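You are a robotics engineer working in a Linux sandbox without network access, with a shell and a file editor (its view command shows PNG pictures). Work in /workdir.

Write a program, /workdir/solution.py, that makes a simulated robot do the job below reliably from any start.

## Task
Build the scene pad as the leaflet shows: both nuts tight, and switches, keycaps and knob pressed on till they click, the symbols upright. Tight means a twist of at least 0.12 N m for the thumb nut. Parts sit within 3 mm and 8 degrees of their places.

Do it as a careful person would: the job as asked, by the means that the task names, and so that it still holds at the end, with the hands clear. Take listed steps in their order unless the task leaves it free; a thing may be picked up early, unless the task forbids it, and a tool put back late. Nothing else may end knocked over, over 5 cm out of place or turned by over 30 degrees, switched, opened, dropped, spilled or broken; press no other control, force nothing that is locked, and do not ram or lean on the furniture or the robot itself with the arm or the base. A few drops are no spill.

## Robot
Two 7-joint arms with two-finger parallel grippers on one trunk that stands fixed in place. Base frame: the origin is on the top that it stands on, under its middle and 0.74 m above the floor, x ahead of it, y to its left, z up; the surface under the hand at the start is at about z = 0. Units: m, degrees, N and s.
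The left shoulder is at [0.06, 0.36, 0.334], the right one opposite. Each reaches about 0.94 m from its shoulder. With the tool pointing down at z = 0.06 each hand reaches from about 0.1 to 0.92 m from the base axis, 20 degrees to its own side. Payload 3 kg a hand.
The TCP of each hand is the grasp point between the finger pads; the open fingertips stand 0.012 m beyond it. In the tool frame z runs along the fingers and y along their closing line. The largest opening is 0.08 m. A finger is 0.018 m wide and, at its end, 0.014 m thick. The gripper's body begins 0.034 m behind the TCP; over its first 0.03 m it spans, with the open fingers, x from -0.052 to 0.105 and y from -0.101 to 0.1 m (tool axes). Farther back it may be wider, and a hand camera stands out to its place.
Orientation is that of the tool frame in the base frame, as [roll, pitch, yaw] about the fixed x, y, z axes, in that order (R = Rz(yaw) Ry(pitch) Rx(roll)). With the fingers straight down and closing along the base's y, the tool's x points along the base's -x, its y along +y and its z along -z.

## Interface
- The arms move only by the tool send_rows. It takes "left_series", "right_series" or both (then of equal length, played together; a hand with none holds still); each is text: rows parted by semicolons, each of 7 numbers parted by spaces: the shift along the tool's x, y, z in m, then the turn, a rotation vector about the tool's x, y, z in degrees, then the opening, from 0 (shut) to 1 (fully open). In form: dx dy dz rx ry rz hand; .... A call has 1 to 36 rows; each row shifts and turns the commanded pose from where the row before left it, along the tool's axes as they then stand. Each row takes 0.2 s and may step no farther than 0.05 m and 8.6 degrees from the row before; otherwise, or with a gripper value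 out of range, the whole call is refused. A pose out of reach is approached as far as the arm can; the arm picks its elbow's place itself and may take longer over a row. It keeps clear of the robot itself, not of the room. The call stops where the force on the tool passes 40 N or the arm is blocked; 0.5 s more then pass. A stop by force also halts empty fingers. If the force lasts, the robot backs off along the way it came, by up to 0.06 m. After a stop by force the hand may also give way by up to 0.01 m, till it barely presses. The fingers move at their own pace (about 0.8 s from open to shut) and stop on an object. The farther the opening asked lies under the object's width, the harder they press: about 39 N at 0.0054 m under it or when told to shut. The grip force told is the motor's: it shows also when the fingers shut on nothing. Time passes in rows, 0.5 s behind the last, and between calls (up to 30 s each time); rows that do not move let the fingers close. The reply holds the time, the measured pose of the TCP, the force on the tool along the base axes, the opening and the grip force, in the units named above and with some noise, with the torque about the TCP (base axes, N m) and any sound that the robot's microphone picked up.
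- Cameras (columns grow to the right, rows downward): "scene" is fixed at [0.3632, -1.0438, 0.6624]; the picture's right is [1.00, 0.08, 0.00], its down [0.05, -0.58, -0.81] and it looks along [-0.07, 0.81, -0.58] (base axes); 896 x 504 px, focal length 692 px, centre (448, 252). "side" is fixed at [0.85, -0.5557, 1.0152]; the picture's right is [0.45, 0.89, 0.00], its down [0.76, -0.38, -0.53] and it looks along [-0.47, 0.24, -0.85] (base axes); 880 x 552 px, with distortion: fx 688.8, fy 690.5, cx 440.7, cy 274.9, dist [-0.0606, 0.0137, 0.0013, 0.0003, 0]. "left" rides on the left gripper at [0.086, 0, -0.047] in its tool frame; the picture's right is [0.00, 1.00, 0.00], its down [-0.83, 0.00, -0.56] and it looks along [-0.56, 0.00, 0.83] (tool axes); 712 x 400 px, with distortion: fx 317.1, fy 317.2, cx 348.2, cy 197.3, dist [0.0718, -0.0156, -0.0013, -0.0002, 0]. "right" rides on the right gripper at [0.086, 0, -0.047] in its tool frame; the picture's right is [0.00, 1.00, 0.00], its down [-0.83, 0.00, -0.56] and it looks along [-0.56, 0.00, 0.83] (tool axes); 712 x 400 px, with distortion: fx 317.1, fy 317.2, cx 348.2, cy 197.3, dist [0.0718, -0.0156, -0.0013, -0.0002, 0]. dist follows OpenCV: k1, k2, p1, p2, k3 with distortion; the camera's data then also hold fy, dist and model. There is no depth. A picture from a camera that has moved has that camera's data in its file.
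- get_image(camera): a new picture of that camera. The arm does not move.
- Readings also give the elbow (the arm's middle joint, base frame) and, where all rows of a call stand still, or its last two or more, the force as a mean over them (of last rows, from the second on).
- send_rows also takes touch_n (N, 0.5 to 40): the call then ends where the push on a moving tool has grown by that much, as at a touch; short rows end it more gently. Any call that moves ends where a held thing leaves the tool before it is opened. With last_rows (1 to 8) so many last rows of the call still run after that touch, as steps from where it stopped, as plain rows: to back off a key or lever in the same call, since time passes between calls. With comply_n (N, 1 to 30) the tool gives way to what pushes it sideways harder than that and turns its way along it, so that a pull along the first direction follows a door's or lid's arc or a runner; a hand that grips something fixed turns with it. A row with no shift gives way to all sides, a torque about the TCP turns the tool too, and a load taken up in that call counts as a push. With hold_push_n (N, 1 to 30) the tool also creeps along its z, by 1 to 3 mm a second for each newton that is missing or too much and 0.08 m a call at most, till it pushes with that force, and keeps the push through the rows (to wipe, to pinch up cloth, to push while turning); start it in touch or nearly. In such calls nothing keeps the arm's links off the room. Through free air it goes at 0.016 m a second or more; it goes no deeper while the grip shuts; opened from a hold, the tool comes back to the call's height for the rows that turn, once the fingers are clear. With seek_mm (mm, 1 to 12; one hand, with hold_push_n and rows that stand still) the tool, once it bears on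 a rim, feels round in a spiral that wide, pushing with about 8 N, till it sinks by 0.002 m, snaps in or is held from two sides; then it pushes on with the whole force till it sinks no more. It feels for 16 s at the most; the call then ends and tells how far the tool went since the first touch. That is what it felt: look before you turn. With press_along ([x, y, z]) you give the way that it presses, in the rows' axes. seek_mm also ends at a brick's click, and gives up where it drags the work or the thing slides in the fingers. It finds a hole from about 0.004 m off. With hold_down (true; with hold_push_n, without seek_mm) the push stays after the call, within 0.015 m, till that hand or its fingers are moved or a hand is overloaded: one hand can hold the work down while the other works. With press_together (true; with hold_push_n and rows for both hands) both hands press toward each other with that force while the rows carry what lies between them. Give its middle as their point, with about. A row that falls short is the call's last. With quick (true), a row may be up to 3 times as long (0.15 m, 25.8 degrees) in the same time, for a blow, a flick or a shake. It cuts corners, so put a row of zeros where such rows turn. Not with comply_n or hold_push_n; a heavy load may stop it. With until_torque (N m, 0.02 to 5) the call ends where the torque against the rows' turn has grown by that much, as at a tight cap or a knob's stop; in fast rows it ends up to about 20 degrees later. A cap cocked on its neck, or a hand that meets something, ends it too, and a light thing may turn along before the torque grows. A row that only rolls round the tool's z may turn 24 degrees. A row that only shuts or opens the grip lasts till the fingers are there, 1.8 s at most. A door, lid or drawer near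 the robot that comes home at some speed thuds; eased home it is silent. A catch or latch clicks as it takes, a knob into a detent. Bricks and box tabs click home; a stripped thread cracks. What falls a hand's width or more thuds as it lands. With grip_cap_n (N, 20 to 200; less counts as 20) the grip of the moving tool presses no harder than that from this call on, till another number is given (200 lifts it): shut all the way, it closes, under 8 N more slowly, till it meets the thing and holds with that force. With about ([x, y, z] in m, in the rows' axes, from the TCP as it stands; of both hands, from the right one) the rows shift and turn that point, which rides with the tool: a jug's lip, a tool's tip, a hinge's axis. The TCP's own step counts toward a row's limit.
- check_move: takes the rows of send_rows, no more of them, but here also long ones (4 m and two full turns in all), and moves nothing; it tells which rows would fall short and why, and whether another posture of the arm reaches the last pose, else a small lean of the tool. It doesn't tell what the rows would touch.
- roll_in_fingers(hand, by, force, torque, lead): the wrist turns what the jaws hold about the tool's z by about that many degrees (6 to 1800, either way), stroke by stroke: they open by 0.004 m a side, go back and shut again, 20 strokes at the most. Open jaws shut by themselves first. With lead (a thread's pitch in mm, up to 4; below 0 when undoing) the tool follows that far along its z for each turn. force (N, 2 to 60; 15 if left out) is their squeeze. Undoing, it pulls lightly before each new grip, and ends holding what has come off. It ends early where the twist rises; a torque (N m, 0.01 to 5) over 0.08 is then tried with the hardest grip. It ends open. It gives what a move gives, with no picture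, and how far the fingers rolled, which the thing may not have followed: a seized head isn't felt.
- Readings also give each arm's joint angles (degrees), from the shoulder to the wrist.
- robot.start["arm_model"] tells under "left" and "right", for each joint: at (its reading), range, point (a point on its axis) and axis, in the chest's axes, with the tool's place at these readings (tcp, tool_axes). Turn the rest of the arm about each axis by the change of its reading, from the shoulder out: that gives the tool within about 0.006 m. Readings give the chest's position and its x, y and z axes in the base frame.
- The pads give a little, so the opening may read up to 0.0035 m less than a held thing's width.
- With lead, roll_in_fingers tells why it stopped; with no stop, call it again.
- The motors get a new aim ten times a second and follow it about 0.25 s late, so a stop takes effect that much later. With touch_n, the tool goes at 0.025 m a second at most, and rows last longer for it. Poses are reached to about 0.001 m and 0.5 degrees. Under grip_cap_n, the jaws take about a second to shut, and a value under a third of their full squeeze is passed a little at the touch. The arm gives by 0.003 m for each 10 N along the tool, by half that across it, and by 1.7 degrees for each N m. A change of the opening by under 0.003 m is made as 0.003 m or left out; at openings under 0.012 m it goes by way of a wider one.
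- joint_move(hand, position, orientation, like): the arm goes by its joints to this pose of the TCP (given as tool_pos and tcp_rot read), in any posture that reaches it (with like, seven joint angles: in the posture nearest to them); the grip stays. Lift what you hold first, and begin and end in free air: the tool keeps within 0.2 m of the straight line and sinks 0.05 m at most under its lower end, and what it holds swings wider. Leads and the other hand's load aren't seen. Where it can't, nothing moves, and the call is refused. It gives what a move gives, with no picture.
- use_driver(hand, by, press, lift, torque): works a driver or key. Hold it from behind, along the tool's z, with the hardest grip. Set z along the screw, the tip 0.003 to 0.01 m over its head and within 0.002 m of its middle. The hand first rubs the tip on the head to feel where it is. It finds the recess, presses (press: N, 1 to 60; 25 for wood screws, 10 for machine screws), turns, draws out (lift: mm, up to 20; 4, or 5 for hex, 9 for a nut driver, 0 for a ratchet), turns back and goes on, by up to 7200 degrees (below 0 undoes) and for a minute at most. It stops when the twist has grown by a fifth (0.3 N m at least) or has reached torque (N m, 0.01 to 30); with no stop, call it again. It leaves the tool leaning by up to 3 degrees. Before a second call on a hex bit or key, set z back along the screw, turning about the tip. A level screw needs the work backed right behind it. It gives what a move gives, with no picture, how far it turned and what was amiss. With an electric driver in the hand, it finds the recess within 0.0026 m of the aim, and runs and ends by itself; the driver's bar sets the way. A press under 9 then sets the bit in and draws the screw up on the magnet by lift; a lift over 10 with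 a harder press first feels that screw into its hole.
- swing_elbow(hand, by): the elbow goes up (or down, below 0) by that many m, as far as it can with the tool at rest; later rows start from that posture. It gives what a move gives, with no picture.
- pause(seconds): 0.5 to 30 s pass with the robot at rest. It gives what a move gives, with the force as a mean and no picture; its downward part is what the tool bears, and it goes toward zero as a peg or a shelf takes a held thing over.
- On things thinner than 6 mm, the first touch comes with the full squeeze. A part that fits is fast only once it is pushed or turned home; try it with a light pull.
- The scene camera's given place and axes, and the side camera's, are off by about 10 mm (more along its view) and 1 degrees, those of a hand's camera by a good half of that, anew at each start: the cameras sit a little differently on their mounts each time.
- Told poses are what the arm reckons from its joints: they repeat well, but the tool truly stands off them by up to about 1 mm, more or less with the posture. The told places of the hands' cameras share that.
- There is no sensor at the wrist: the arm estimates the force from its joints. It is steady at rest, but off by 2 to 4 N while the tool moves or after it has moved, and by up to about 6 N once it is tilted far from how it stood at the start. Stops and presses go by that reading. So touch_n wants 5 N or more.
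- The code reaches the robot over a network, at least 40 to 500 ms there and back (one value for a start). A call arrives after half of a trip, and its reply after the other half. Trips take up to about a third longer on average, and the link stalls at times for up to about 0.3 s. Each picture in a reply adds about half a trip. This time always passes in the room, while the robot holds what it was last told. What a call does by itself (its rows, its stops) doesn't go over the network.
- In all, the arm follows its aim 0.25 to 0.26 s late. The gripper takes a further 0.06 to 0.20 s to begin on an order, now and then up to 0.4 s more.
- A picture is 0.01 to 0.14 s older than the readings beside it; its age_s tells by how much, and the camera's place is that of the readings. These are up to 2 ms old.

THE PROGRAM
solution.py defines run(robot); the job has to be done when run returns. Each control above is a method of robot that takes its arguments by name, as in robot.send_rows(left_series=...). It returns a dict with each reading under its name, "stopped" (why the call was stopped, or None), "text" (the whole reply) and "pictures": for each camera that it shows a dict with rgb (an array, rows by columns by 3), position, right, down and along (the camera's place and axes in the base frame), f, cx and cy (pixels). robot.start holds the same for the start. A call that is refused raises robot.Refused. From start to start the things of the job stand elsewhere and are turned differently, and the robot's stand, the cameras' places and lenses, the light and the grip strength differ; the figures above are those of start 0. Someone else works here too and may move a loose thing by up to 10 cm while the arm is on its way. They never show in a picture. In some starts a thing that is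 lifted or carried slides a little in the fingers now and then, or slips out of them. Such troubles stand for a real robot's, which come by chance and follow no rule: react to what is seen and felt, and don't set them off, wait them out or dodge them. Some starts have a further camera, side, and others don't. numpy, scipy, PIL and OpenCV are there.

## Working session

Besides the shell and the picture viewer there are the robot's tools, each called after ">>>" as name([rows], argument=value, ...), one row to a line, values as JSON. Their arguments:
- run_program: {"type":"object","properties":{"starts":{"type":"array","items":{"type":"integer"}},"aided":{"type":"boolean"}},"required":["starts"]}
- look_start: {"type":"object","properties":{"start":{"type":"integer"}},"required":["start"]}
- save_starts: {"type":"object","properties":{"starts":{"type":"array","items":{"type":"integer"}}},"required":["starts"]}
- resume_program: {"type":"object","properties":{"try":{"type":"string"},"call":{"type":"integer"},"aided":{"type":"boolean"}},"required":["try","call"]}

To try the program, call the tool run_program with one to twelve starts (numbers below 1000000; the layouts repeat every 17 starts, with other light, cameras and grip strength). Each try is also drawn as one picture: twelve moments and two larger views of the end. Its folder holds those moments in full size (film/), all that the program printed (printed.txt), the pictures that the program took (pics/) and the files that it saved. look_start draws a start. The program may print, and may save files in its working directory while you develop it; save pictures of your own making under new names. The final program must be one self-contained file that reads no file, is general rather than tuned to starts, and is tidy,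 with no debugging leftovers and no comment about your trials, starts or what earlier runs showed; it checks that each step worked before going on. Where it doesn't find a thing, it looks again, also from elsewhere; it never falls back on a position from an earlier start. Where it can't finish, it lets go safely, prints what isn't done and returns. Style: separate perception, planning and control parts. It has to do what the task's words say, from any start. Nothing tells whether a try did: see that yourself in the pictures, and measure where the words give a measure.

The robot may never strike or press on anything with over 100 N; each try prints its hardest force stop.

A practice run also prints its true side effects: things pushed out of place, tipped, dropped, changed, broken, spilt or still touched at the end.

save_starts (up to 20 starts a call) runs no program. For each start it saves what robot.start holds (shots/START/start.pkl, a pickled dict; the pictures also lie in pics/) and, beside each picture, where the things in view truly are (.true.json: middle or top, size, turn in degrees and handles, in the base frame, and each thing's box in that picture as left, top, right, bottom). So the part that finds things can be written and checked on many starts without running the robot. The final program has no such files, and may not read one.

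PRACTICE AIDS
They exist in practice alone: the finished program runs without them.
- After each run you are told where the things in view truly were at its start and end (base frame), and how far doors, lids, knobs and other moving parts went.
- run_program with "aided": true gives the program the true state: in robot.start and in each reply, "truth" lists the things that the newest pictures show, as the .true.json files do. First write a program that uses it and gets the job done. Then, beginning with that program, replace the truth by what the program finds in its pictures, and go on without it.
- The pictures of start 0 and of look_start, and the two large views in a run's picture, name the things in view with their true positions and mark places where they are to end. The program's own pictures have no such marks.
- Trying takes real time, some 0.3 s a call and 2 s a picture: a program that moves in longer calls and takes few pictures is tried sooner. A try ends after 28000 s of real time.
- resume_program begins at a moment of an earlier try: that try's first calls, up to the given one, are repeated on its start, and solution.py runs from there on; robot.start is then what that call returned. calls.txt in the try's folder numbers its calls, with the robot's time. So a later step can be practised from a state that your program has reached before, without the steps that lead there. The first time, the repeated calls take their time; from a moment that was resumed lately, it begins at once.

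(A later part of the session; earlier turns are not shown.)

```bash
cd /workdir; cat src/f_grasp.py; 
```

```text
# ------------------------------------------------------------------------------------------------------
# Where to look from, and how to take and set down a part
# ------------------------------------------------------------------------------------------------------

MOUNT = frame((0.086, 0, -0.047), Rotation.from_euler("xyz", (-34.2, 0, 90), degrees=True).as_matrix())
TIPS_TO_TOOL = DOWN @ shift(z=-FINGERTIP)
EASY = 90                                                   # a plan that costs less needs no alternative
ROLL = shift(z=8 * MM) @ turn("y", 83) @ shift(z=-8 * MM)   # as far as the hand can lean between taking and laying down
HOVER = 0.085                                               # height of the TCP over a place of work
ANY_WAY = {5: 10, 18: 5, 34.2: 2, 48: 7}                    # leans of a camera from the vertical, with their costs
FROM_ABOVE = {5: 0, 18: 26, 34.2: 60}


def finger_corners(gap):
    """Corners of the two fingers in the tool frame."""
    profile = ((0, FINGERTIP), (0.0145, FINGERTIP), (0.028, -0.03), (0, -0.035))
    return [np.array([(x, way * (gap / 2 + y), z) for x in (-0.0095, 0.0095) for y, z in profile]) for way in (1, -1)]


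def looking(point, yaw, lean, distance):
    """The tool pose from which the camera sees the point in its middle, leaning from the vertical toward the yaw."""
    camera = level(*point, yaw) @ DOWN @ turn("y", 34.2 - lean) @ frame(rotation=MOUNT[:3, :3]) @ shift(z=-distance)
    return camera @ inv(MOUNT)


def hovering(kind, tool):
    """The pose, back along the fingers, at which the hand travels to and from a place of work."""
    height = HOVER + 0.01 * (kind is BOARD or kind is PLATE) + 0.08 * max(0.0, -tool[2, 0])
    return backed(tool, height - tool[2, 3])


def tips_of(tool):
    return apply(tool, (0, 0, FINGERTIP))


def lowest_point(tool):
    """Height of the fingertips, or of the hand's body if that is lower."""
    balls = np.r_[HAND_BALLS[:-FINGER_BALLS], [(x, 0, FINGERTIP, 0) for x in (-0.009, 0.009)]]
    return (apply(tool, balls[:, :3])[:, 2] - balls[:, 3]).min()


def opening_for(kind):
    return min(FULL_OPENING, kind.width + 0.012)


def load_of(kind, held):
    """Balls for a part that has this pose in the tool frame; small parts vanish between the fingers."""
    if kind.name not in SHEET_COLOURS:
        return NO_LOAD
    places = [(x, y, 0) for x in np.linspace(-0.07, 0.07, 8) for y in (-0.019, 0.019)]
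    return np.c_[apply(held, places), np.full(len(places), 0.014)]


def fingers_clear(tool, opening, clutter):
    """Whether the open fingers can come straight down to this pose."""
    tips = tool @ shift(z=FINGERTIP)
    x, y, z = apply(inv(level(*place_of(tips), yaw_of(tips))), clutter[:, :3]).T
    lean = 0.016 * tool[2, 0] / tool[2, 2]
    along = np.maximum(np.abs(x - lean / 2) - 0.009 - abs(lean) / 2, 0)
    gaps = np.hypot(along, np.maximum(np.abs(y) - opening / 2 - 0.016, 0))
    return bool(((gaps > clutter[:, 3]) | (z + clutter[:, 3] < lowest_point(tool) - tips[2, 3] - 0.3 * MM)
                 | (z - clutter[:, 3] > 0.03)).all())


# Ways to get at a part in a corner, with their risks: how the hand leans, how far the fingers reach past the
# part's middle (mm), and how askew they close on a square part.
TILTS = {0: 0, -12: 4, 15: 4, -22: 9, 30: 8, -33: 16, 43: 14, 50: 20, 55: 30, 58: 45}
BITES = {9: 0, 5: 3, 2: 9, -0.5: 20, -2.5: 35, -4: 55}
SKEWS = {0: 0, -11: 8, 11: 8, -22: 22, 22: 22}


def leaning_grips(kind):
    """Pairs of a risk and a grip, the surest first."""
    if kind.name in SHEET_COLOURS:
        return [(risk + yaw / 9, raised(grip, 0.009 * abs(np.sin(np.radians(tilt)))) @ turn("z", yaw) @ turn("y", tilt) @ TIPS_TO_TOOL)
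                for tilt, risk in TILTS.items() for grip in kind.grips for yaw in ((0, 90) if kind is BOARD else (0,))]
    grips, round_part = [], kind.turns == 12
    for tilt, bite, skew in itertools.product(TILTS, BITES, (0, 15) if round_part else SKEWS):
        tool = turn("y", tilt) @ TIPS_TO_TOOL
        tool = raised(tool, 0.7 * MM - lowest_point(tool))
        angle = np.radians(abs(tilt)) + 1e-6
        ahead = min(0.009 * np.cos(angle), (kind.waist - tips_of(tool)[2]) / np.tan(angle))
        short = ahead - bite * MM
        risk = TILTS[tilt] + BITES[bite] + (0 if round_part else SKEWS[skew])
        if (bite > 0 or not round_part) and short + 0.009 * np.cos(angle) > -2 * MM:
            grips += [(risk, turn("z", yaw_of(grip) + skew) @ shift(np.copysign(1, tilt) * short) @ tool) for grip in kind.grips]
    return sorted(grips, key=lambda pair: pair[0])


ROLLING_GRIPS = [(0, shift(MM, 0, 0.7 * MM - lowest_point(tool)) @ tool)
                 for tool in (turn("y", -33) @ TIPS_TO_TOOL, turn("z", 180) @ turn("y", 50) @ TIPS_TO_TOOL)]

# How to move a part: the arm, the tool's pose on the part, and the part's pose at its goal.
Plan = namedtuple("Plan", "cost arm grip goal")


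class Planner:
    def __init__(self, room, bench):
        self.room, self.bench = room, bench
        self.failed = []                                    # arms, with the poses at which they couldn't take a part

    def outlook(self, arms, point, distance, leans):
        """The arm and posture that see the point most easily, from farther off if need be; or None."""
        self.room.clutter = self.bench.clutter()
        options = []
        for farther, (rank, arm) in itertools.product((0, 0.04, 0.08, 0.14), enumerate(arms)):
            for yaw, lean in itertools.product(range(0, 360, 45), leans):
                q, cost = self.room.posture(arm, looking(point, yaw, lean, distance + farther))
                if q is not None and self._sees(arm, q, point):
                    options.append((cost + 25 * rank + leans[lean] + 600 * farther, arm, q))
            if options and min(option[0] for option in options) < 30 + 1000 * farther + 25 * rank:
                break
        return min(options, key=lambda option: option[0])[1:] if options else None

    def _sees(self, arm, q, point):
        line = np.linspace(place_of(arm.chain.tool(q) @ MOUNT), point, 20)
        on_leaflet = ((line @ self.room.leaflet[:, :3].T + self.room.leaflet[:, 3]).max(1) < 0.01).any()
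        return not on_leaflet and ball_gaps(np.c_[line, np.zeros(20)][None], self.room.in_the_way(arm, q))[0] > 0.012

    def calibration_postures(self, arm):
        """Over the base: one posture with the hand rolled all round, and two off to the sides."""
        self.room.clutter = None

        def over(x, height):
            options = [self.room.posture(arm, self.bench.pad @ level(x, 0, height, yaw) @ DOWN) for yaw in range(0, 360, 45)]
            return min(options, key=lambda option: option[1])[0]

        middle = over(0, 0.13)
        rolled = [] if middle is None else [np.r_[middle[:6], roll] for roll in (85, 0, -85, -170)]
        postures = rolled + [q for q in (over(-0.06, 0.19), over(0.06, 0.19)) if q is not None]
        return [q for q in postures if self.room.clearance(arm, q)[0] > 0]

    def easiest(self, arm, tools):
        return min(tools, key=lambda tool: self._reach(arm, None, tool))

    def _reach(self, arm, kind, tool, load=NO_LOAD):
        return self.room.posture(arm, hovering(kind, tool), tool, load)[1]

    def _hopeless(self, arm, tool):
        """Whether the arm has failed at a pose much like this one, and with no less room."""
        return any(other is arm and apart(pose, tool) < 0.025 and norm(untwist(inv(pose) @ tool)[3:]) < 13
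                   and self.room.hand_room(tool) < self.room.hand_room(pose) + 1.5 * MM for other, pose in self.failed)

    def _takes(self, arms, kind, part, grips):
        """Plans, as yet without a goal, for the first few of the grips (with their risks) that can be made."""
        self.room.clutter = self.bench.clutter(but=part)
        obstacles = np.concatenate([self.room.clutter, MAST_BALLS] + [arm.chain.foot for arm in arms])
        plans = []
        for risk, grip in grips:
            tool = part @ grip
            if len(plans) < 24 and self.room.hand_room(tool) > 0 and fingers_clear(tool, opening_for(kind), obstacles):
                tried = [Plan(self._reach(arm, kind, tool) + 12 * rank + risk, arm, grip, None)
                         for rank, arm in enumerate(arms) if not self._hopeless(arm, tool)]
                plans += [plan for plan in tried if np.isfinite(plan.cost)]
        return sorted(plans, key=lambda plan: plan.cost)

    def _deliveries(self, kind, takes, goals, fits, weight=1):
        known, plans = {}, []
        for take, goal in itertools.product(takes, goals):
            tool = goal @ take.grip
            key = (take.arm.side, *np.round(tool[:3].ravel(), 3))
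            if key not in known:
                known[key] = self._reach(take.arm, kind, tool, load_of(kind, inv(take.grip))) if fits(tool) else np.inf
            plans.append(take._replace(cost=take.cost + weight * known[key], goal=goal))
        return sorted((plan for plan in plans if np.isfinite(plan.cost)), key=lambda plan: plan.cost)

    def to_seat(self, arms, part, seat):
        """Plans that take the part straight to its seat, with the goal in the pad's frame."""
        kind, pad = seat.kind, self.bench.pad
        takes = self._takes(arms, kind, part, [(0, grip @ TIPS_TO_TOOL) for grip in kind.grips])
        self.room.clutter = None
        goals = [pad @ seat.pose @ turn("z", 360 * k / kind.turns) for k in range(kind.turns)]
        between_rows = kind.name not in ("board", "plate", "nut")
        plans = self._deliveries(kind, takes, goals, lambda tool: not between_rows or abs(tool[:3, 1] @ pad[:3, 1]) > 0.99, 2)
        return [plan._replace(goal=inv(pad) @ plan.goal) for plan in plans]

    def at_seat(self, arms, seat):
        """The arm and the tool pose with which the fingertips come down most easily on the top of a part in its seat."""
        self.room.clutter = None
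        tools = [self.bench.pad @ raised(seat.pose, seat.kind.size[2]) @ turn("z", yaw) @ TIPS_TO_TOOL for yaw in (0, 180)]
        return min(itertools.product(arms, tools), key=lambda pair: self._reach(pair[0], None, pair[1]))

    def off_pad(self, arms, stray):
        """Plans to take, from above, the thing that fills these points of the pad; each with the fingers' opening.

        The fingers are to get as low as the parts round it allow, with some room to both sides of it.
        """
        swept = patch(90, 20)[:, [1, 0, 2]]
        swept = swept[np.abs(swept[:, 1]) > 5 * MM]
        options = []
        for yaw, margin, offset in itertools.product(range(0, 180, 15), (14, 9, 4), (0, -4, 4)):
            low, high = np.percentile(apply(turn("z", -yaw), stray)[:, :2], (2, 98), axis=0)
            width = np.clip(high[1] - low[1], 0.016, 0.028)
            tips, opening = turn("z", yaw) @ shift(*(low + high) / 2 + (offset * MM, 0)), width + margin * MM
            flare = 3 * np.maximum(np.abs(swept[:, 1]) - opening / 2 - 0.015, 0)
            floor = (self.bench.relief(apply(tips, swept)) - flare).max()
            options.append(((2 * floor + width) / MM - 0.5 * margin + abs(offset), raised(tips, floor + MM), opening))
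        self.room.clutter = None
        plans = []
        for (cost, tips, opening), arm, yaw in itertools.product(sorted(options, key=lambda option: option[0])[:12], arms, (0, 180)):
            grip = tips @ turn("z", yaw) @ TIPS_TO_TOOL
            plans.append((Plan(cost + 0.1 * self._reach(arm, None, self.bench.pad @ grip), arm, grip, None), opening))
        return sorted((pair for pair in plans if np.isfinite(pair[0].cost)), key=lambda pair: pair[0].cost)

    def free_spots(self, kind, but=None):
        """Poses for the part on bare table near the pad, where both arms reach it easily; the best first."""
        pad, sheet = self.bench.pad, kind.name in SHEET_COLOURS
        places = apply(pad, ground((0, 0), 0.3, 0.02).reshape(-1, 3) * [1, 0.7, 1]) * [1, 1, 0]
        spots = np.array([level(*place, yaw_of(pad) + yaw) for place in places for yaw in range(0, 180 if sheet else 1, 30)])

        def room(balls):
            local = (balls[:, :2] - spots[:, None, :2, 3]) @ spots[:, :2, :2]
            return (norm(np.maximum(np.abs(local) - kind.size[:2] / 2, 0), axis=2) - balls[:, 3]).min(1, initial=1.0)

        leaflet = np.array(beads(*leaflet_corners(self.bench.leaflet)[[0, 3]], 0.04, 20))
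        free = room(np.r_[self.bench.clutter(but), leaflet]) - 4 * MM
        known = room(np.c_[self.bench.unseen, np.full(len(self.bench.unseen), 0.02)]) > 0
        places = spots[:, :3, 3]
        reaches = cdist(places[:, :2], [SHOULDER[:2], SHOULDER[:2] * (1, -1)])
        strain = np.abs(reaches - np.clip(reaches, 0.36, 0.66)).sum(1) + np.maximum(0, 0.25 - norm(places, axis=1))
        merit = 4 * np.minimum(free, 0.035) - strain - 0.15 * norm(places - place_of(pad), axis=1) + 0.1 * known
        usable = (free > 6 * MM) & (apply(inv(self.bench.leaflet), places)[:, 1] < 0)
        chosen = []
        for spot in spots[usable][np.argsort(-merit[usable])]:
            if len(chosen) < 24 and all(apart(spot, other) > 0.03 or yaw_of(spot) != yaw_of(other) for other in chosen):
                chosen.append(spot)
        return chosen

    def _leads_on(self, kind, part):
        """Whether a sheet can go from there straight to its seat, or a fallen part can be rolled there."""
        if kind.name in SHEET_COLOURS:
            return bool(self.to_seat(self.room.arms, part, SEATS[kind is PLATE]))
        to_roll = kind.edges and not kind.marks and tilt_of(part) < 45
        return not to_roll or bool(self._takes(self.room.arms, kind, part, ROLLING_GRIPS))

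    def aside(self, kind, takes, part=None, lie=np.eye(4)):
        """Plans that bring a part, taken in one of these ways, to a free spot and leave it lying so."""
        clutter, makeshift = self.bench.clutter(but=part), []
        for spot in self.free_spots(kind, part) if takes else []:
            self.room.clutter = clutter
            goals = [spot @ turn("z", yaw) @ lie for yaw in range(0, 360, 180 if kind.name in SHEET_COLOURS else 90)]
            plans = self._deliveries(kind, takes, goals, lambda tool: fingers_clear(tool, opening_for(kind), clutter))
            fit = [goal for goal in goals if any(plan.goal is goal for plan in plans) and self._leads_on(kind, goal)]
            if fit:
                return [plan for plan in plans if any(plan.goal is goal for goal in fit)]
            makeshift = makeshift or plans
        return makeshift

    def rolls(self, arms, kind, part):
        """Plans that lay a small part on its next side, rolling it toward its x."""
        return self.aside(kind, self._takes(arms, kind, part, ROLLING_GRIPS), part, ROLL)

    def out_of_corner(self, arms, kind, part):
        """Plans that move a part which is hard to get at to a free spot, with the hand leaning if need be."""
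        takes = self._takes(arms, kind, part, leaning_grips(kind))
        return next(filter(None, (self.aside(kind, takes[k:k + 4], part) for k in range(0, len(takes), 4))), [])
```

```bash
cd /workdir; cat src/g_hand.py
```

```text
# ======================================================================================================
# Control
# ======================================================================================================

class Setback(Exception):
    """Something didn't work this time; the job looks again and goes on from what it sees."""


class NoWay(Setback):
    """An arm can't get to where it is wanted."""


class Lost(Setback):
    """A part is nowhere to be seen."""


class Dropped(Setback):
    """A part slipped out of the fingers."""

    def __init__(self, kind, place):
        super().__init__(f"the {kind.name} slipped out of the fingers")
        self.kind, self.place = kind, place


class Link:
    """The calls to the robot, its newest readings, and whether a click was heard since a part was last taken."""

    def __init__(self, robot):
        self.robot, self.readings, self.clicked = robot, robot.start, False

    def call(self, name, **arguments):
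        try:
            reply = getattr(self.robot, name)(**arguments)
        except self.robot.Refused as refusal:
            raise NoWay(f"the robot refused an order ({refusal})") from refusal
        if "time_s" in reply:
            self.readings = reply
        self.clicked |= any(sound in str(reply.get("heard", "")) for sound in ("snap", "click"))
        return reply


STILL = np.zeros(6)
STIFFNESS = np.array([6500, 6500, 3300])                    # N a metre, of the arm with the tool pointing down


def steps_between(start, end, stride):
    gap = untwist(inv(start) @ end)
    count = max(1, int(np.ceil(max(norm(gap[:3]) / stride, norm(gap[3:]) / 8) - 1e-6)))
    poses = [blend(start, end, k / count) for k in range(count + 1)]
    return [untwist(inv(a) @ b) for a, b in zip(poses, poses[1:])]


class Arm:
    """One arm with its gripper and camera. Its poses are those that follow from the camera's told place."""

    def __init__(self, link, side):
        self.link, self.side = link, side
        self.chain = Chain(side, link.readings["arm_model"][side]["range"])
        self.mount = MOUNT                                  # of the camera, as it is told
        self.camera_fix = self.reading_fix = np.eye(4)
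        self.aim, self.opening = self.pose, FULL_OPENING
        self.kind = self.held = None                        # what the fingers hold, and its pose in the tool frame
        self.held_gap, self.held_well = 0.0, True
        self.idle_force = np.zeros(3)
        self.table_z = 0.0                                  # as the fingertips last felt it

    def read(self, name):
        return np.array(self.link.readings[f"{self.side}_{name}"], float)

    @property
    def q(self):
        return self.read("joint angles")

    @property
    def gap(self):
        return float(self.read("finger_gap"))

    @property
    def told_pose(self):
        return frame(self.read("tool_pos"), Rotation.from_euler("xyz", self.read("tcp_rot"), degrees=True).as_matrix())

    @property
    def pose(self):
        return self.reading_fix @ self.told_pose

    @property
    def load(self):
        return NO_LOAD if self.kind is None else load_of(self.kind, self.held)

    def look(self):
        view = View(self.link.call("get_image", camera=self.side)["pictures"][self.side], self.camera_fix)
        view.tool = view.told @ inv(self.mount)
        self.reading_fix = view.tool @ inv(self.told_pose)
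        for finger in finger_corners(self.gap):
            view.hide(apply(view.tool, finger))
        return view

    def rows(self, steps):
        rows = (" ".join(f"{value:.6f}" for value in (*step, self.opening / FULL_OPENING)) for step in steps)
        return {f"{self.side}_series": "; ".join(rows)}

    def can_reach(self, *poses):
        """Asks the robot whether the tool would get to these poses, one after the other."""
        steps = [untwist(inv(a) @ b) for a, b in zip((self.aim, *poses), poses)]
        return "fall short" not in self.link.robot.check_move(**self.rows(steps))["text"]

    def play(self, steps, **options):
        """Runs the steps as rows. Tells whether they ran to their end; if not, the aim is where the tool got."""
        for first in range(0, len(steps), 36):
            batch = steps[first:first + 36]
            reply = self.link.call("send_rows", **self.rows(batch), **options)
            ran = not reply["stopped"] and "out of reach" not in reply["text"]
            self.aim = reduce(np.matmul, map(twist, batch), self.aim) if ran else self.pose
            self.check_hold()
            if not ran:
                return False
        return True

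    def check_hold(self):
        """Notices when the fingers close further on what they hold, and raises if they shut on nothing."""
        if self.kind and self.gap < self.held_gap - 1.5 * MM:
            self.link.call("pause", seconds=0.6)
            self.held_gap = self.gap
            if self.gap < 1.5 * MM:
                kind, self.kind = self.kind, None
                raise Dropped(kind, place_of(self.pose))

    def move(self, target, stride=0.04):
        if not self.play(steps_between(self.aim, target, stride) + [STILL]):
            if norm(place_of(self.pose) - place_of(target)) > 6 * MM:
                raise NoWay(f"the {self.side} hand was stopped on its way")

    def rise(self, height, stride=0.04):
        self.move(raised(self.aim, height), stride)

    def steer(self, target, tolerance=0.25 * MM, lever=0.03):
        """Comes down on the target again and again, till the joints' friction leaves the fingertips on it."""
        for attempt in range(12):
            miss = untwist(inv(self.pose) @ target)
            astray = norm((tips_of(target) - tips_of(self.pose))[:2]) + lever * np.radians(abs(miss[5]))
            if astray < tolerance * (1 + 0.15 * attempt) and abs(miss[2]) < 1.5 * MM and norm(miss[3:5]) < 0.9:
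                return
            aim = self.aim @ twist(miss * (0.7 if attempt else 1.0))
            above = raised(aim, 4 * MM)
            if not self.play(steps_between(self.aim, above, 0.02) + [STILL] + steps_between(above, aim, 2 * MM) + [STILL]):
                raise NoWay(f"the {self.side} hand was stopped while lining up")

    def touch(self, height, lift=raised):
        """Sinks slowly till the TCP is at that height or something bears it, and tells whether something does.

        The force is only an estimate, so a touch counts when the next try gets no farther.
        """
        start, self.idle_force = self.aim, self.read("force")
        for _ in range(8):
            before = self.pose[2, 3]
            ran = self.play(steps_between(self.aim, lift(self.aim, min(0.0, height - before)), 1.2 * MM) + [STILL], touch_n=5)
            if ran and self.pose[2, 3] < height + 1.5 * MM:
                return False
            if ran and self.pose[2, 3] > self.aim[2, 3] + 3.5 * MM:    # the robot keeps off itself there
                self.aim = self.pose
                break
            borne = lift(start, self.pose[2, 3] - start[2, 3])
            if ran:
                self.move(borne)
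            self.aim = borne
            if before - self.pose[2, 3] < 0.5 * MM:
                break
        return True

    def press(self, force, depth):
        """After a touch, pushes down till it clicks or the force or the depth is reached, and lets up again.

        The hand gives way to the side as it goes, since the arm's spring would otherwise push aslant.
        """
        start, top = self.aim, self.pose[2, 3]
        for _ in range(30):
            excess = self.read("force") - self.idle_force - (0, 0, force)
            if excess[2] > -1.5 or top - self.pose[2, 3] > depth or self.link.clicked:
                break
            step = np.clip(excess / STIFFNESS, np.array([-0.7, -0.7, -1.3]) * MM, np.array([0.7, 0.7, -0.5]) * MM)
            if not self.play(steps_between(self.aim, frame(step) @ self.aim, 2 * MM) + [STILL] * 2):
                break
        self.move(raised(start, self.pose[2, 3] - start[2, 3]), 4 * MM)

    def grip(self, opening):
        self.opening = opening
        self.play([STILL], grip_cap_n=40)

    def screw(self, degrees, pitch, torque):
        """Turns what is between the fingers, stroke by stroke. Tells how far, and why it stopped early if it did."""
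        reply = self.link.call("roll_in_fingers", hand=self.side, by=degrees, lead=pitch / MM, torque=torque, force=40)
        self.aim, self.opening = self.pose, self.gap
        return float(reply["fingers rolled"]), reply["stopped"] or ""

    def swing(self, q):
        """Goes by the joints to a posture, in shorter legs if need be; tells whether the robot took the orders."""
        target, start = self.chain.tool(q), self.q
        angles = Rotation.from_matrix(target[:3, :3]).as_euler("xyz", degrees=True)
        try:
            reply = self.link.call("joint_move", hand=self.side, position=place_of(target).tolist(),
                                   orientation=angles.tolist(), like=np.asarray(q, float).tolist())
        except NoWay:
            return np.abs(q - start).max() > 40 and self.swing((start + q) / 2) and self.swing(q)
        if reply["stopped"]:
            self.aim = self.pose
            self.check_hold()
            raise Setback(f"the {self.side} arm was stopped on its way")
        self.aim = self.reading_fix @ target
        self.check_hold()
        return True

    def travel(self, room, goal, dice):
        """Goes to a posture along a free route; a part is carried low and gently where that can be done."""
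        way = room.straight_way(self, goal, self.load) if self.kind else None
        if way and self.play([untwist(inv(a) @ b) for a, b in zip(way, way[1:])] + [STILL]):
            if np.abs(goal - self.q).max() < 25 or self.swing(goal):
                return
        for _ in range(3):
            start = self.q
            if np.abs(goal - start).max() < 1:
                return
            for route in itertools.islice(room.routes(self, goal, self.load, dice), 8):
                way = [start] + route
                if all(self.swing(q) for a, b in zip(way, way[1:]) for q in legs(self.chain, a, b)):
                    return
                if np.abs(self.q - start).max() > 1:
                    break
        raise NoWay(f"the {self.side} arm found no way")
```

```bash
cd /workdir; sed -n 1,300p src/h_job.py
```

```text
# ======================================================================================================
# The job
# ======================================================================================================

THREAD_PITCH = 0.8 * MM
ROW_MARGIN = 5.5 * MM                                       # how far the fingers can open between the rows of keys
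NUDGES = 0.5 * MM * np.array([(0, 0), (1, 0), (-1, 0), (0, 1), (0, -1), (2, 0), (-2, 0), (1, 1), (-1, -1), (1, -1), (-1, 1),
                              (3, 0), (-3, 0), (2, 1), (-2, -1), (2, -1), (-2, 1)])


class Job:
    def __init__(self, robot):
        self.link = Link(robot)
        self.room = Room([Arm(self.link, side) for side in SIDES])
        self.arm = self.room.arms[0]                        # the one at work; the other waits on its perch
        self.calibrated = []
        self.dice = np.random.default_rng(0)
        self.survey = []                                    # the first views of the table, each with its arm
        self.bench = self.planner = self.portrait = None
        self.setbacks = 0

    @property
    def arms(self):
        """The arms that can be used, the one at work first; only that one while it holds something."""
        return [self.arm] if self.arm.kind else sorted(self.calibrated, key=lambda arm: arm is not self.arm)

    # ---- getting about -------------------------------------------------------------------------------

    def lift_clear(self):
        clear = hovering(self.arm.kind, self.arm.aim)
        if clear[2, 3] > self.arm.aim[2, 3] + 5 * MM:
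            self.arm.move(clear, 0.015)

    def park(self):
        self.lift_clear()
        self.arm.travel(self.room, PERCH, self.dice)

    def go(self, arm, q):
        if arm is not self.arm:
            self.park()
            self.arm = arm
        self.lift_clear()
        arm.travel(self.room, q, self.dice)

    def go_over(self, arm, kind, tool):
        self.room.clutter = None
        q, _ = self.room.posture(arm, hovering(kind, tool), tool, arm.load)
        if q is None:
            raise NoWay(f"the place of the {kind.name} is out of reach")
        self.go(arm, q)

    # ---- looking -------------------------------------------------------------------------------------

    def picture(self, arm):
        """A view with the held part, the robot and the leaflet marked as hiding the rest."""
        view = arm.look()
        if arm.kind:
            self.watch_hold(view)
            view.hide(box_corners(view.tool @ arm.held, arm.kind.size, MM))
        view.hide_balls(self.room.in_the_way(arm, arm.q), 2 * MM)
        if self.bench:
            view.hide(leaflet_corners(self.bench.leaflet), 5)
        return view

    def look(self):
        view = self.picture(self.arm)
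        self.bench.note(view)
        return view

    def look_at(self, point, distance, leans=ANY_WAY):
        outlook = self.planner.outlook(self.arms, point, distance, leans)
        try:
            if outlook:
                self.go(*outlook)
                return self.look()
        except NoWay:
            return None

    def get_bearings(self):
        """Finds the leaflet and the base from high up."""
        for arm in self.room.arms:
            arm.rise(0.06)
        for roll in (0, 50, -50, 0):
            for arm in sorted(self.room.arms, key=lambda arm: -arm.pose[0, 3]):
                arm.travel(self.room, PERCH + roll * np.eye(7)[6], self.dice)
            self.survey += [(arm, self.picture(arm)) for arm in self.room.arms]
            leaflet, base = find_leaflet_and_base([view for _, view in self.survey])
            if leaflet is not None and base is not None:
                break
        else:
            raise Setback("the base or the leaflet wasn't found")
        for arm in self.room.arms:
            arm.travel(self.room, PERCH, self.dice)
        self.room.furnish(leaflet, base[:3, 1])
        self.bench = Bench(leaflet, base)
        self.planner = Planner(self.room, self.bench)
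        for _, view in self.survey:
            self.bench.note_sheets(view.without(leaflet_corners(leaflet)))

    def calibrate(self, arm):
        """Learns from the bare base how the camera sits on the hand."""
        views, mounts = [], []
        for q in self.planner.calibration_postures(arm):
            self.go(arm, q)
            views.append(self.picture(arm))
            mounts.append(place_of(inv(arm.told_pose) @ views[-1].told))
            if len(views) == 1 and not self.bench.track_pad(views, wide=True):
                raise Setback("the base wasn't seen again")
        found = camera_fix_and_base(views, level(*place_of(self.bench.pad)[:2], 0, yaw_of(self.bench.pad)))
        if found is None:
            raise Setback(f"the views of the {arm.side} camera don't agree")
        arm.camera_fix, self.bench.pad = found
        arm.mount, arm.reading_fix = frame(np.mean(mounts[:4], 0), MOUNT[:3, :3]), np.eye(4)
        with suppress(NoWay):
            self.feel_deck(arm)
        for view in views + [view for owner, view in self.survey if owner is arm]:
            view.fix = arm.camera_fix
        self.bench.leaflet = fit_leaflet([view for _, view in self.survey], self.bench.leaflet)
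        self.room.furnish(self.bench.leaflet, self.bench.pad[:3, 1])
        for view in views:
            self.bench.note(view)
        self.calibrated.append(arm)

    def feel_deck(self, arm):
        """Touches the base, and so learns how high over the fingertips the camera is."""
        touching = self.planner.easiest(arm, [self.bench.pad @ level(0, 0, DECK_Z, yaw) @ TIPS_TO_TOOL for yaw in (0, 180)])
        self.go_over(arm, NUT, touching)
        arm.grip(0)
        arm.move(raised(touching, 8 * MM), 0.02)
        if arm.touch(touching[2, 3] - 6 * MM):
            arm.table_z = tips_of(arm.pose)[2] - DECK_Z
            view = self.picture(arm)
            base = settle(base_edges, [view], self.bench.pad, (3 * MM, 3 * MM, 3 * MM, 0.2, 0.2, 1), (12, 8, 5, 3, 2, 1.5))
            error = (inv(base.pose) @ view.tool @ shift(z=FINGERTIP))[2, 3] - DECK_Z
            if base.support > 0.5 and abs(error) < 2.5 * MM:
                arm.camera_fix = inv(MOUNT) @ shift(z=-error) @ MOUNT @ arm.camera_fix
        self.lift_clear()
        arm.grip(0.04)

    def examine(self, kind, lead):
        """From a close look at the lead: the kind, or the one that stands for it as it has fallen, and its pose; or None."""
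        view = self.look_at(place_of(lead), 0.24 if kind.name in SHEET_COLOURS else 0.16)
        if not view:
            return None
        leads = [pose for pose in self.bench.leads(kind, unlikely=True) if apart(pose, lead) < 0.03]
        lead, view = min(leads, key=partial(apart, lead), default=lead), view.before_robot()
        for lies in ([kind], FALLEN.get(kind.name, []) * self.bench.colour_suits(kind, lead)):
            sightings = [(lie, discover(lie, view, lead)) for lie in lies]
            for lie, sighting in sorted(sightings, key=lambda pair: -pair[1].support):
                if sighting.support > lie.sure:
                    return lie, sighting.pose

    def find(self, kind):
        """How and where a loose part of this kind lies; searches the table outward from the pad if none is known."""
        for _ in range(3):
            doubted = []
            while True:
                leads = [lead for lead in self.bench.leads(kind, unlikely=not len(self.bench.unseen))
                         if all(apart(lead, other) > 0.015 for other in doubted)]
                if leads:
                    found = self.examine(kind, leads[0])
                    if found:
                        return found
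                    doubted.append(leads[0])
                elif len(self.bench.unseen):
                    self.look_at(self.bench.next_to_search(), 0.32)
                else:
                    break
            self.bench.search_anew()
        raise Lost(f"no {kind.name} was found")

    def see_again(self, kind, part):
        sighting = locate(kind, self.look().before_robot(), part)
        if sighting.support < (0.85 if kind.marks else 0.65) * kind.sure:
            raise Setback(f"the {kind.name} isn't where it was")
        return sighting.pose

    def watch_hold(self, view):
        """Measures the held part in the fingers, where it may have slid down."""
        arm, kind, held = self.arm, self.arm.kind, view.tool @ self.arm.held
        sheet = kind.name in SHEET_COLOURS
        if kind.marks is None or not sheet and tilt_of(arm.held) > 8:    # there is no telling from such a view
            return
        sighting = recognise(kind, view, held, (2 * MM, 2 * MM, MM, 2, 2, 2) if sheet else (MM, MM, 0.2 * MM, 0.2, 0.2, 1))
        if sighting.support < kind.sure + 0.13 or kind is KNOB:
            spreads = (2 * MM, 2 * MM, 2 * MM, 4, 4, 4) if sheet else (0.4 * MM, 0.4 * MM, MM, 2, 2, 2)
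            slid = best(recognise(kind, view, raised(held, -depth * MM), spreads) for depth in range(-4, 14))
            if slid.support > sighting.support + (0 if sheet else 0.15):
                sighting = slid
        arm.held_well = sighting.support > 0.85 * kind.sure
        if arm.held_well:
            arm.held = inv(view.tool) @ sighting.pose

    def watch_pad(self, earlier=()):
        """Measures the held part and the pad in a new view, which is returned."""
        view = self.picture(self.arm)
        if not self.arm.held_well:
            raise Setback(f"the {self.arm.kind.name} doesn't sit well in the fingers")
        if not self.bench.track_pad([*earlier, view]) and not self.bench.track_pad([view], wide=True):
            self.find_pad()
            raise Setback("the pad wasn't where it had been")
        return view

    def find_pad(self):
        for distance in (0.22, 0.36):
            view = self.look_at(place_of(self.bench.pad), distance)
            if view and (self.bench.track_pad([view]) or self.bench.track_pad([view], wide=True)):
                return
        raise Setback("the pad wasn't found")

    def portray_pad(self):
        """Keeps a view of the pad, against which a part that falls on it will show."""
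        self.portrait = None
        view = self.look_at(apply(self.bench.pad, (0, 0, PLATE_Z)), 0.25, FROM_ABOVE)
        if view and self.bench.track_pad([view]):
            self.portrait = Portrait(self.arm, view, self.bench.pad)

    def find_stray(self):
        """Points of the pad's frame that fill a thing which wasn't there in the portrait; or None."""
        arm, old_view, old_pad = self.portrait
        for _ in range(3):
            pad = self.bench.pad
            q, _ = self.room.posture(arm, pad @ inv(old_pad) @ old_view.tool)
            if q is None:
                break
            self.go(arm, q)
            view = self.look()
            if not self.bench.track_pad([view]):
                self.find_pad()
            elif apart(pad, self.bench.pad) < 5 * MM:
                return self.bench.stray(self.portrait, view)

    # ---- taking and putting down ---------------------------------------------------------------------

    def take(self, kind, part, plan):
        arm, sheet = plan.arm, kind.name in SHEET_COLOURS
        self.go_over(arm, kind, part @ plan.grip)
        arm.grip(opening_for(kind))
        part = self.see_again(kind, part)
        tool = part @ plan.grip
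        near = backed(tool, max(0.026 if kind is BOARD else 0.018, 0.06 - (plan.grip @ MOUNT)[2, 3]))
        if not arm.can_reach(near, raised(tool, 2 * MM), tool):
            raise NoWay(f"the {arm.side} hand can't get at the {kind.name} this way")
        arm.move(near, 0.02)
        part = self.see_again(kind, part)
        tool = part @ plan.grip
        landing = raised(tool, 3 * MM)
        arm.move(backed(landing, 0.015), 0.02)
        arm.steer(backed(landing, 0.013), 0.8 * MM)
        if tilt_of(tool) > 5:
            arm.touch(landing[2, 3], backed)
        over_table = lowest_point(plan.grip)
        arm.touch(tool[2, 3] - (0 if sheet else over_table + 4 * MM))
        error = arm.pose[2, 3] - tool[2, 3] + (0 if sheet else over_table)
        if error > 3 * MM:
            raise NoWay(f"the fingers met something at the {kind.name}")
        if not sheet:                                       # the table that was felt gives the part's true height
            part = raised(part, error)
            arm.table_z = part[2, 3]
            arm.rise(over_table + 0.3 * MM)
        self.close_on(kind, part)
        self.bench.taken(kind, part)
        arm.move(backed(raised(arm.aim, 5 * MM), 7 * MM), 4 * MM)
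        self.lift_clear()
        self.picture(arm)

    def close_on(self, kind, part):
        arm, opening = self.arm, self.arm.opening
        arm.grip(0)
        least = 8 * MM if kind.marks is None else kind.width - 5 * MM
        if not least < arm.gap < min(kind.width + 0.4 * kind.size[0], opening - MM):
            arm.grip(opening)
            raise NoWay(f"the fingers missed the {kind.name}")
        arm.kind, arm.held, arm.held_gap = kind, inv(arm.pose) @ part, arm.gap
        self.link.clicked = False
        if kind.name not in SHEET_COLOURS:
            arm.held[1, 3] = 0.0

    def release(self, kind, margin):
        self.arm.kind = None
        self.arm.grip(kind.width + margin)

    def touch_down(self):
        self.arm.touch(self.arm.pose[2, 3] - lowest_point(self.arm.pose) - 4 * MM)

    def set_down(self, goal):
        """Puts the held part on the table."""
        arm, kind = self.arm, self.arm.kind
        self.go_over(arm, kind, goal @ inv(arm.held))
        self.look()
        tool = goal @ inv(arm.held)
        if not fingers_clear(tool, opening_for(kind), self.bench.clutter()):
            raise Setback("the free spot is taken")
        arm.move(raised(tool, 0.025), 0.02)
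        self.touch_down()
        excess = (arm.pose @ arm.held)[2, 3] - goal[2, 3]
        part = raised(arm.pose @ arm.held, -excess)
        arm.held = inv(arm.pose) @ part
```

```bash
cd /workdir; sed -n 301,561p src/h_job.py
```

```text
        if excess > (0.016 if kind.name in SHEET_COLOURS else 0.008):
            self.bench.laid_down(KNOB, part)                # the part that is most easily overlooked
            raise Setback("the spot isn't bare table")
        self.release(kind, 0.012)
        self.bench.laid_down(kind, part)
        self.lift_clear()

    def put_aside(self):
        arm = self.arm
        self.lift_clear()
        plans = self.planner.aside(arm.kind, [Plan(0, arm, inv(arm.held), None)])
        if not plans:
            raise Setback(f"there is no room to put the {arm.kind.name} down")
        self.set_down(plans[0].goal)

    def try_to_take(self, kind, part, plan):
        """Tells whether the part was taken; a way that doesn't work isn't planned again."""
        try:
            self.take(kind, part, plan)
        except NoWay as setback:
            if self.arm.kind:
                raise
            print(f"Trying another way, as {setback}.")
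            self.planner.failed.append((plan.arm, part @ plan.grip))
        return self.arm.kind is not None

    def move_aside(self, kind, part, plans):
        if self.try_to_take(kind, part, plans[0]):
            self.set_down(plans[0].goal)

    def make_room(self, part):
        """Moves the nearest loose part that can be taken away from this one."""
        for kind, lead in self.bench.neighbours(part):
            neighbour = self.examine(kind, lead)
            plans = neighbour and self.planner.out_of_corner(self.arms, *neighbour)
            if plans:
                return self.move_aside(*neighbour, plans)
        self.planner.failed.clear()
        raise Setback("a part lies out of reach")

    def pluck(self, kind, stray, attempt):
        """Takes what lies astray on the pad to a free spot."""
        options = self.planner.off_pad(self.arms, stray)
        if not options:
            raise Setback("what lies on the pad can't be reached")
        plan, opening = options[4 * attempt % len(options)]
        arm, tool = plan.arm, self.bench.pad @ plan.grip
        self.go_over(arm, kind, tool)
        arm.grip(opening)
        arm.steer(raised(tool, 0.05 - tips_of(tool)[2]), 0.6 * MM)
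        arm.touch(tool[2, 3])
        self.close_on(lump_of(kind), raised(arm.pose @ inv(TIPS_TO_TOOL), -6 * MM))
        arm.rise(0.016, 4 * MM)
        self.put_aside()

    # ---- fitting -------------------------------------------------------------------------------------

    def insert(self, seat, goal):
        """Lowers the held part into its seat as far as it goes lightly."""
        arm, sheet = self.arm, seat.kind.name in SHEET_COLOURS

        def over_seat(height):
            return raised(self.bench.pad @ goal @ inv(arm.held), height)

        self.go_over(arm, seat.kind, over_seat(0))
        if sheet:                                           # step aside as far as there is room, since the sheet hides the pad
            across = self.bench.pad[:3, 1]
            with suppress(NoWay):
                arm.move(frame(-0.08 * across * np.sign(across @ arm.aim[:3, 0] + 0.5)) @ arm.aim, 0.02)
        overview = self.watch_pad()
        arm.move(hovering(seat.kind, over_seat(0)), 0.02)
        arm.move(over_seat(seat.entry + 0.015), 0.02)
        arm.move(over_seat(seat.entry + 3 * MM), 4 * MM)
        drift = np.zeros(3)
        for nudge in NUDGES:
            for _ in range(2):
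                self.watch_pad([overview] if sheet else [])
                target, before = frame(-drift) @ over_seat(seat.entry + 3 * MM) @ shift(*nudge), arm.aim
                arm.steer(target, lever=0.1 if sheet else 0.01)
                if norm(place_of(arm.aim) - place_of(before)) < 1.5 * MM:
                    break
            start = arm.pose
            arm.touch(start[2, 3] - self.over_home(seat) - MM)
            if self.over_home(seat) < seat.entered:
                return
            drift = np.clip(tips_of(arm.pose) - tips_of(start), -0.5 * MM, 0.5 * MM) * [1, 1, 0]
            arm.rise(start[2, 3] - arm.pose[2, 3], 4 * MM)
        raise Setback(f"the {seat.label} didn't go in")

    def over_home(self, seat):
        """How far the held part is over its place."""
        return (self.arm.pose @ self.arm.held)[2, 3] - self.arm.table_z - seat.pose[2, 3]

    def screw_tight(self, seat):
        """Turns the held nut down its stud till it has resisted twice, and then a little more."""
        arm, height, stops = self.arm, self.over_home(seat), 0
        home = place_of(raised(arm.pose @ arm.held, -height))

        def line_up():                                      # the hand drifts from stroke to stroke
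            arm.move(raised(level(*home, yaw_of(arm.pose @ DOWN)) @ NUT.grips[0] @ TIPS_TO_TOOL, max(height, 0.0)), 2 * MM)

        if arm.held[2, 3] - FINGERTIP - NUT.grips[0][2, 3] > 1.5 * MM:
            self.release(NUT, ROW_MARGIN)
            line_up()
        arm.kind = None
        while stops < 2:
            turned, reason = arm.screw(450, THREAD_PITCH, 0.2)
            height -= THREAD_PITCH * turned / 360
            if reason and "twist" not in reason or height < -3.5 * MM:
                raise Setback(f"the {seat.label} doesn't get tight")
            stops += bool(reason)
            line_up()
        if height > 2.5 * MM:
            arm.screw(-720, -THREAD_PITCH, 0.3)
            raise Setback(f"the {seat.label} jammed on its way down")
        arm.screw(90, THREAD_PITCH, 0.3)

    def touch_top(self, seat, height):
        """Feels with the shut fingers for the top of a part that stands in its seat, at most that far over its place."""
        arm, top = self.planner.at_seat([self.arm], seat)
        top = raised(top, arm.table_z + height - self.bench.pad[2, 3])
        if apart(arm.pose, top) > 0.01:
            self.go_over(arm, seat.kind, top)
        else:
            top = top @ turn("z", round(yaw_of(inv(top) @ arm.pose) / 180) * 180)
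            arm.rise(top[2, 3] + 0.01 - arm.pose[2, 3], 5 * MM)
        arm.grip(0)
        arm.steer(raised(top, 0.007), 0.5 * MM)
        arm.touch(top[2, 3] - height - 3 * MM)
        arm.held = inv(TIPS_TO_TOOL) @ shift(z=-seat.kind.size[2])

    def press_home(self, seat):
        """Presses the part till it clicks: gently in the fingers, where it would slide, and then from above."""
        arm, height = self.arm, self.over_home(seat)
        if arm.kind:
            if seat.kind is not SWITCH:
                arm.press(24, height + MM)
            self.release(seat.kind, ROW_MARGIN)
            if not self.link.clicked:
                self.touch_top(seat, height)
        if not self.link.clicked:
            arm.press(37, 0.012)
        if not self.link.clicked:
            raise Setback(f"the {seat.label} didn't click")

    def fasten(self, seat):
        """Makes the part that stands in its seat fast, and lets go of it."""
        if seat.kind.name in SHEET_COLOURS:
            self.arm.press(9, 0.02)
            if self.over_home(seat) > 2.2 * MM:
                raise Setback(f"the {seat.label} doesn't lie flat")
            self.release(seat.kind, 0.012)
        elif seat.kind is NUT:
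            try:
                self.screw_tight(seat)
            finally:
                self.release(NUT, ROW_MARGIN)
        else:
            self.press_home(seat)

    def clear_pad(self, seat):
        """Takes off what has fallen on the pad. Tells whether the part is found standing in its seat instead."""
        for attempt in range(6):
            stray = self.find_stray()
            if stray is None:
                return False
            if not attempt and norm(stray.mean(0)[:2] - seat.pose[:2, 3]) < 5 * MM:
                self.touch_top(seat, seat.entry + 3 * MM)
                if -1.5 * MM < self.over_home(seat) < seat.entered and self.setbacks % 3:
                    return True
            else:
                with suppress(NoWay):
                    self.pluck(seat.kind, stray, attempt + self.setbacks - 1)
                self.recover()
        raise Setback("a part lies astray on the pad")

    def fetch(self, seat):
        """Takes a part for the seat, by way of a free spot if it lies awkwardly. Returns its goal in the pad."""
        for attempt in range(16):
            kind, part = self.find(seat.kind)
            upright = kind is seat.kind
            direct = self.planner.to_seat(self.arms, part, seat) if upright else []
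            cost = direct[0].cost if direct else np.inf
            detours = [] if upright else self.planner.rolls(self.arms, kind, part)
            if not detours and cost > EASY + 20 * attempt:
                detours = self.planner.out_of_corner(self.arms, kind, part)
            if detours and detours[0].cost < cost - 15:
                self.move_aside(kind, part, detours)
            elif direct:
                fair = [plan for plan in direct if plan.cost < cost + 40]
                plan = fair[self.setbacks % len(fair)]
                if self.try_to_take(kind, part, plan):
                    return plan.goal
            else:
                self.make_room(part)
        raise Setback(f"the {seat.kind.name} couldn't be taken")

    def mount(self, seat):
        if seat.kind.name in SMALL_KINDS and not self.setbacks:
            self.portray_pad()
        if not (self.setbacks and self.portrait and self.clear_pad(seat)):
            self.insert(seat, self.fetch(seat))
        self.fasten(seat)
        self.bench.mounted.append(seat)

    # ---- the whole -----------------------------------------------------------------------------------

    def recover(self):
        """Empties the fingers; a part that has clicked home stays there."""
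        if self.arm.kind and self.link.clicked:
            self.release(self.arm.kind, ROW_MARGIN)
        elif self.arm.kind:
            self.put_aside()
        self.lift_clear()

    def let_go(self):
        """Lowers what couldn't be put aside onto whatever is under it."""
        if self.arm.kind:
            self.touch_down()
            self.release(self.arm.kind, 0.012)

    def persist(self, action, *arguments, tries=10):
        """Tries again after each setback, with empty fingers; raises the last one if nothing helps."""
        for self.setbacks in range(tries):
            try:
                if self.setbacks:
                    self.recover()
                return action(*arguments)
            except Setback as setback:
                print(f"Setback: {setback}.")
                if isinstance(setback, Dropped):
                    self.bench.dropped(setback.kind, setback.place)
                if isinstance(setback, Lost) or self.setbacks == tries - 1:
                    raise

    def build(self):
        self.get_bearings()
        for arm in self.room.arms:
            with suppress(Setback):
                self.persist(self.calibrate, arm, tries=3)
        if not self.calibrated:
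            raise Setback("no camera could be calibrated")
        for seat in SEATS:
            self.persist(self.mount, seat)

    def finish(self):
        """Puts down what is still held, takes the hands away and tells what isn't done."""
        for action in (self.recover, self.let_go, self.park) if self.bench else ():
            with suppress(Setback):
                self.persist(action, tries=3)
        missing = [seat.label for seat in SEATS if not self.bench or seat not in self.bench.mounted]
        print(f"Not done: {', '.join(missing)}." if missing else "The scene pad is built.")


def run(robot):
    job = Job(robot)
    try:
        job.build()
    except Setback as setback:
        print(f"Giving up: {setback}.")
    job.finish()
```

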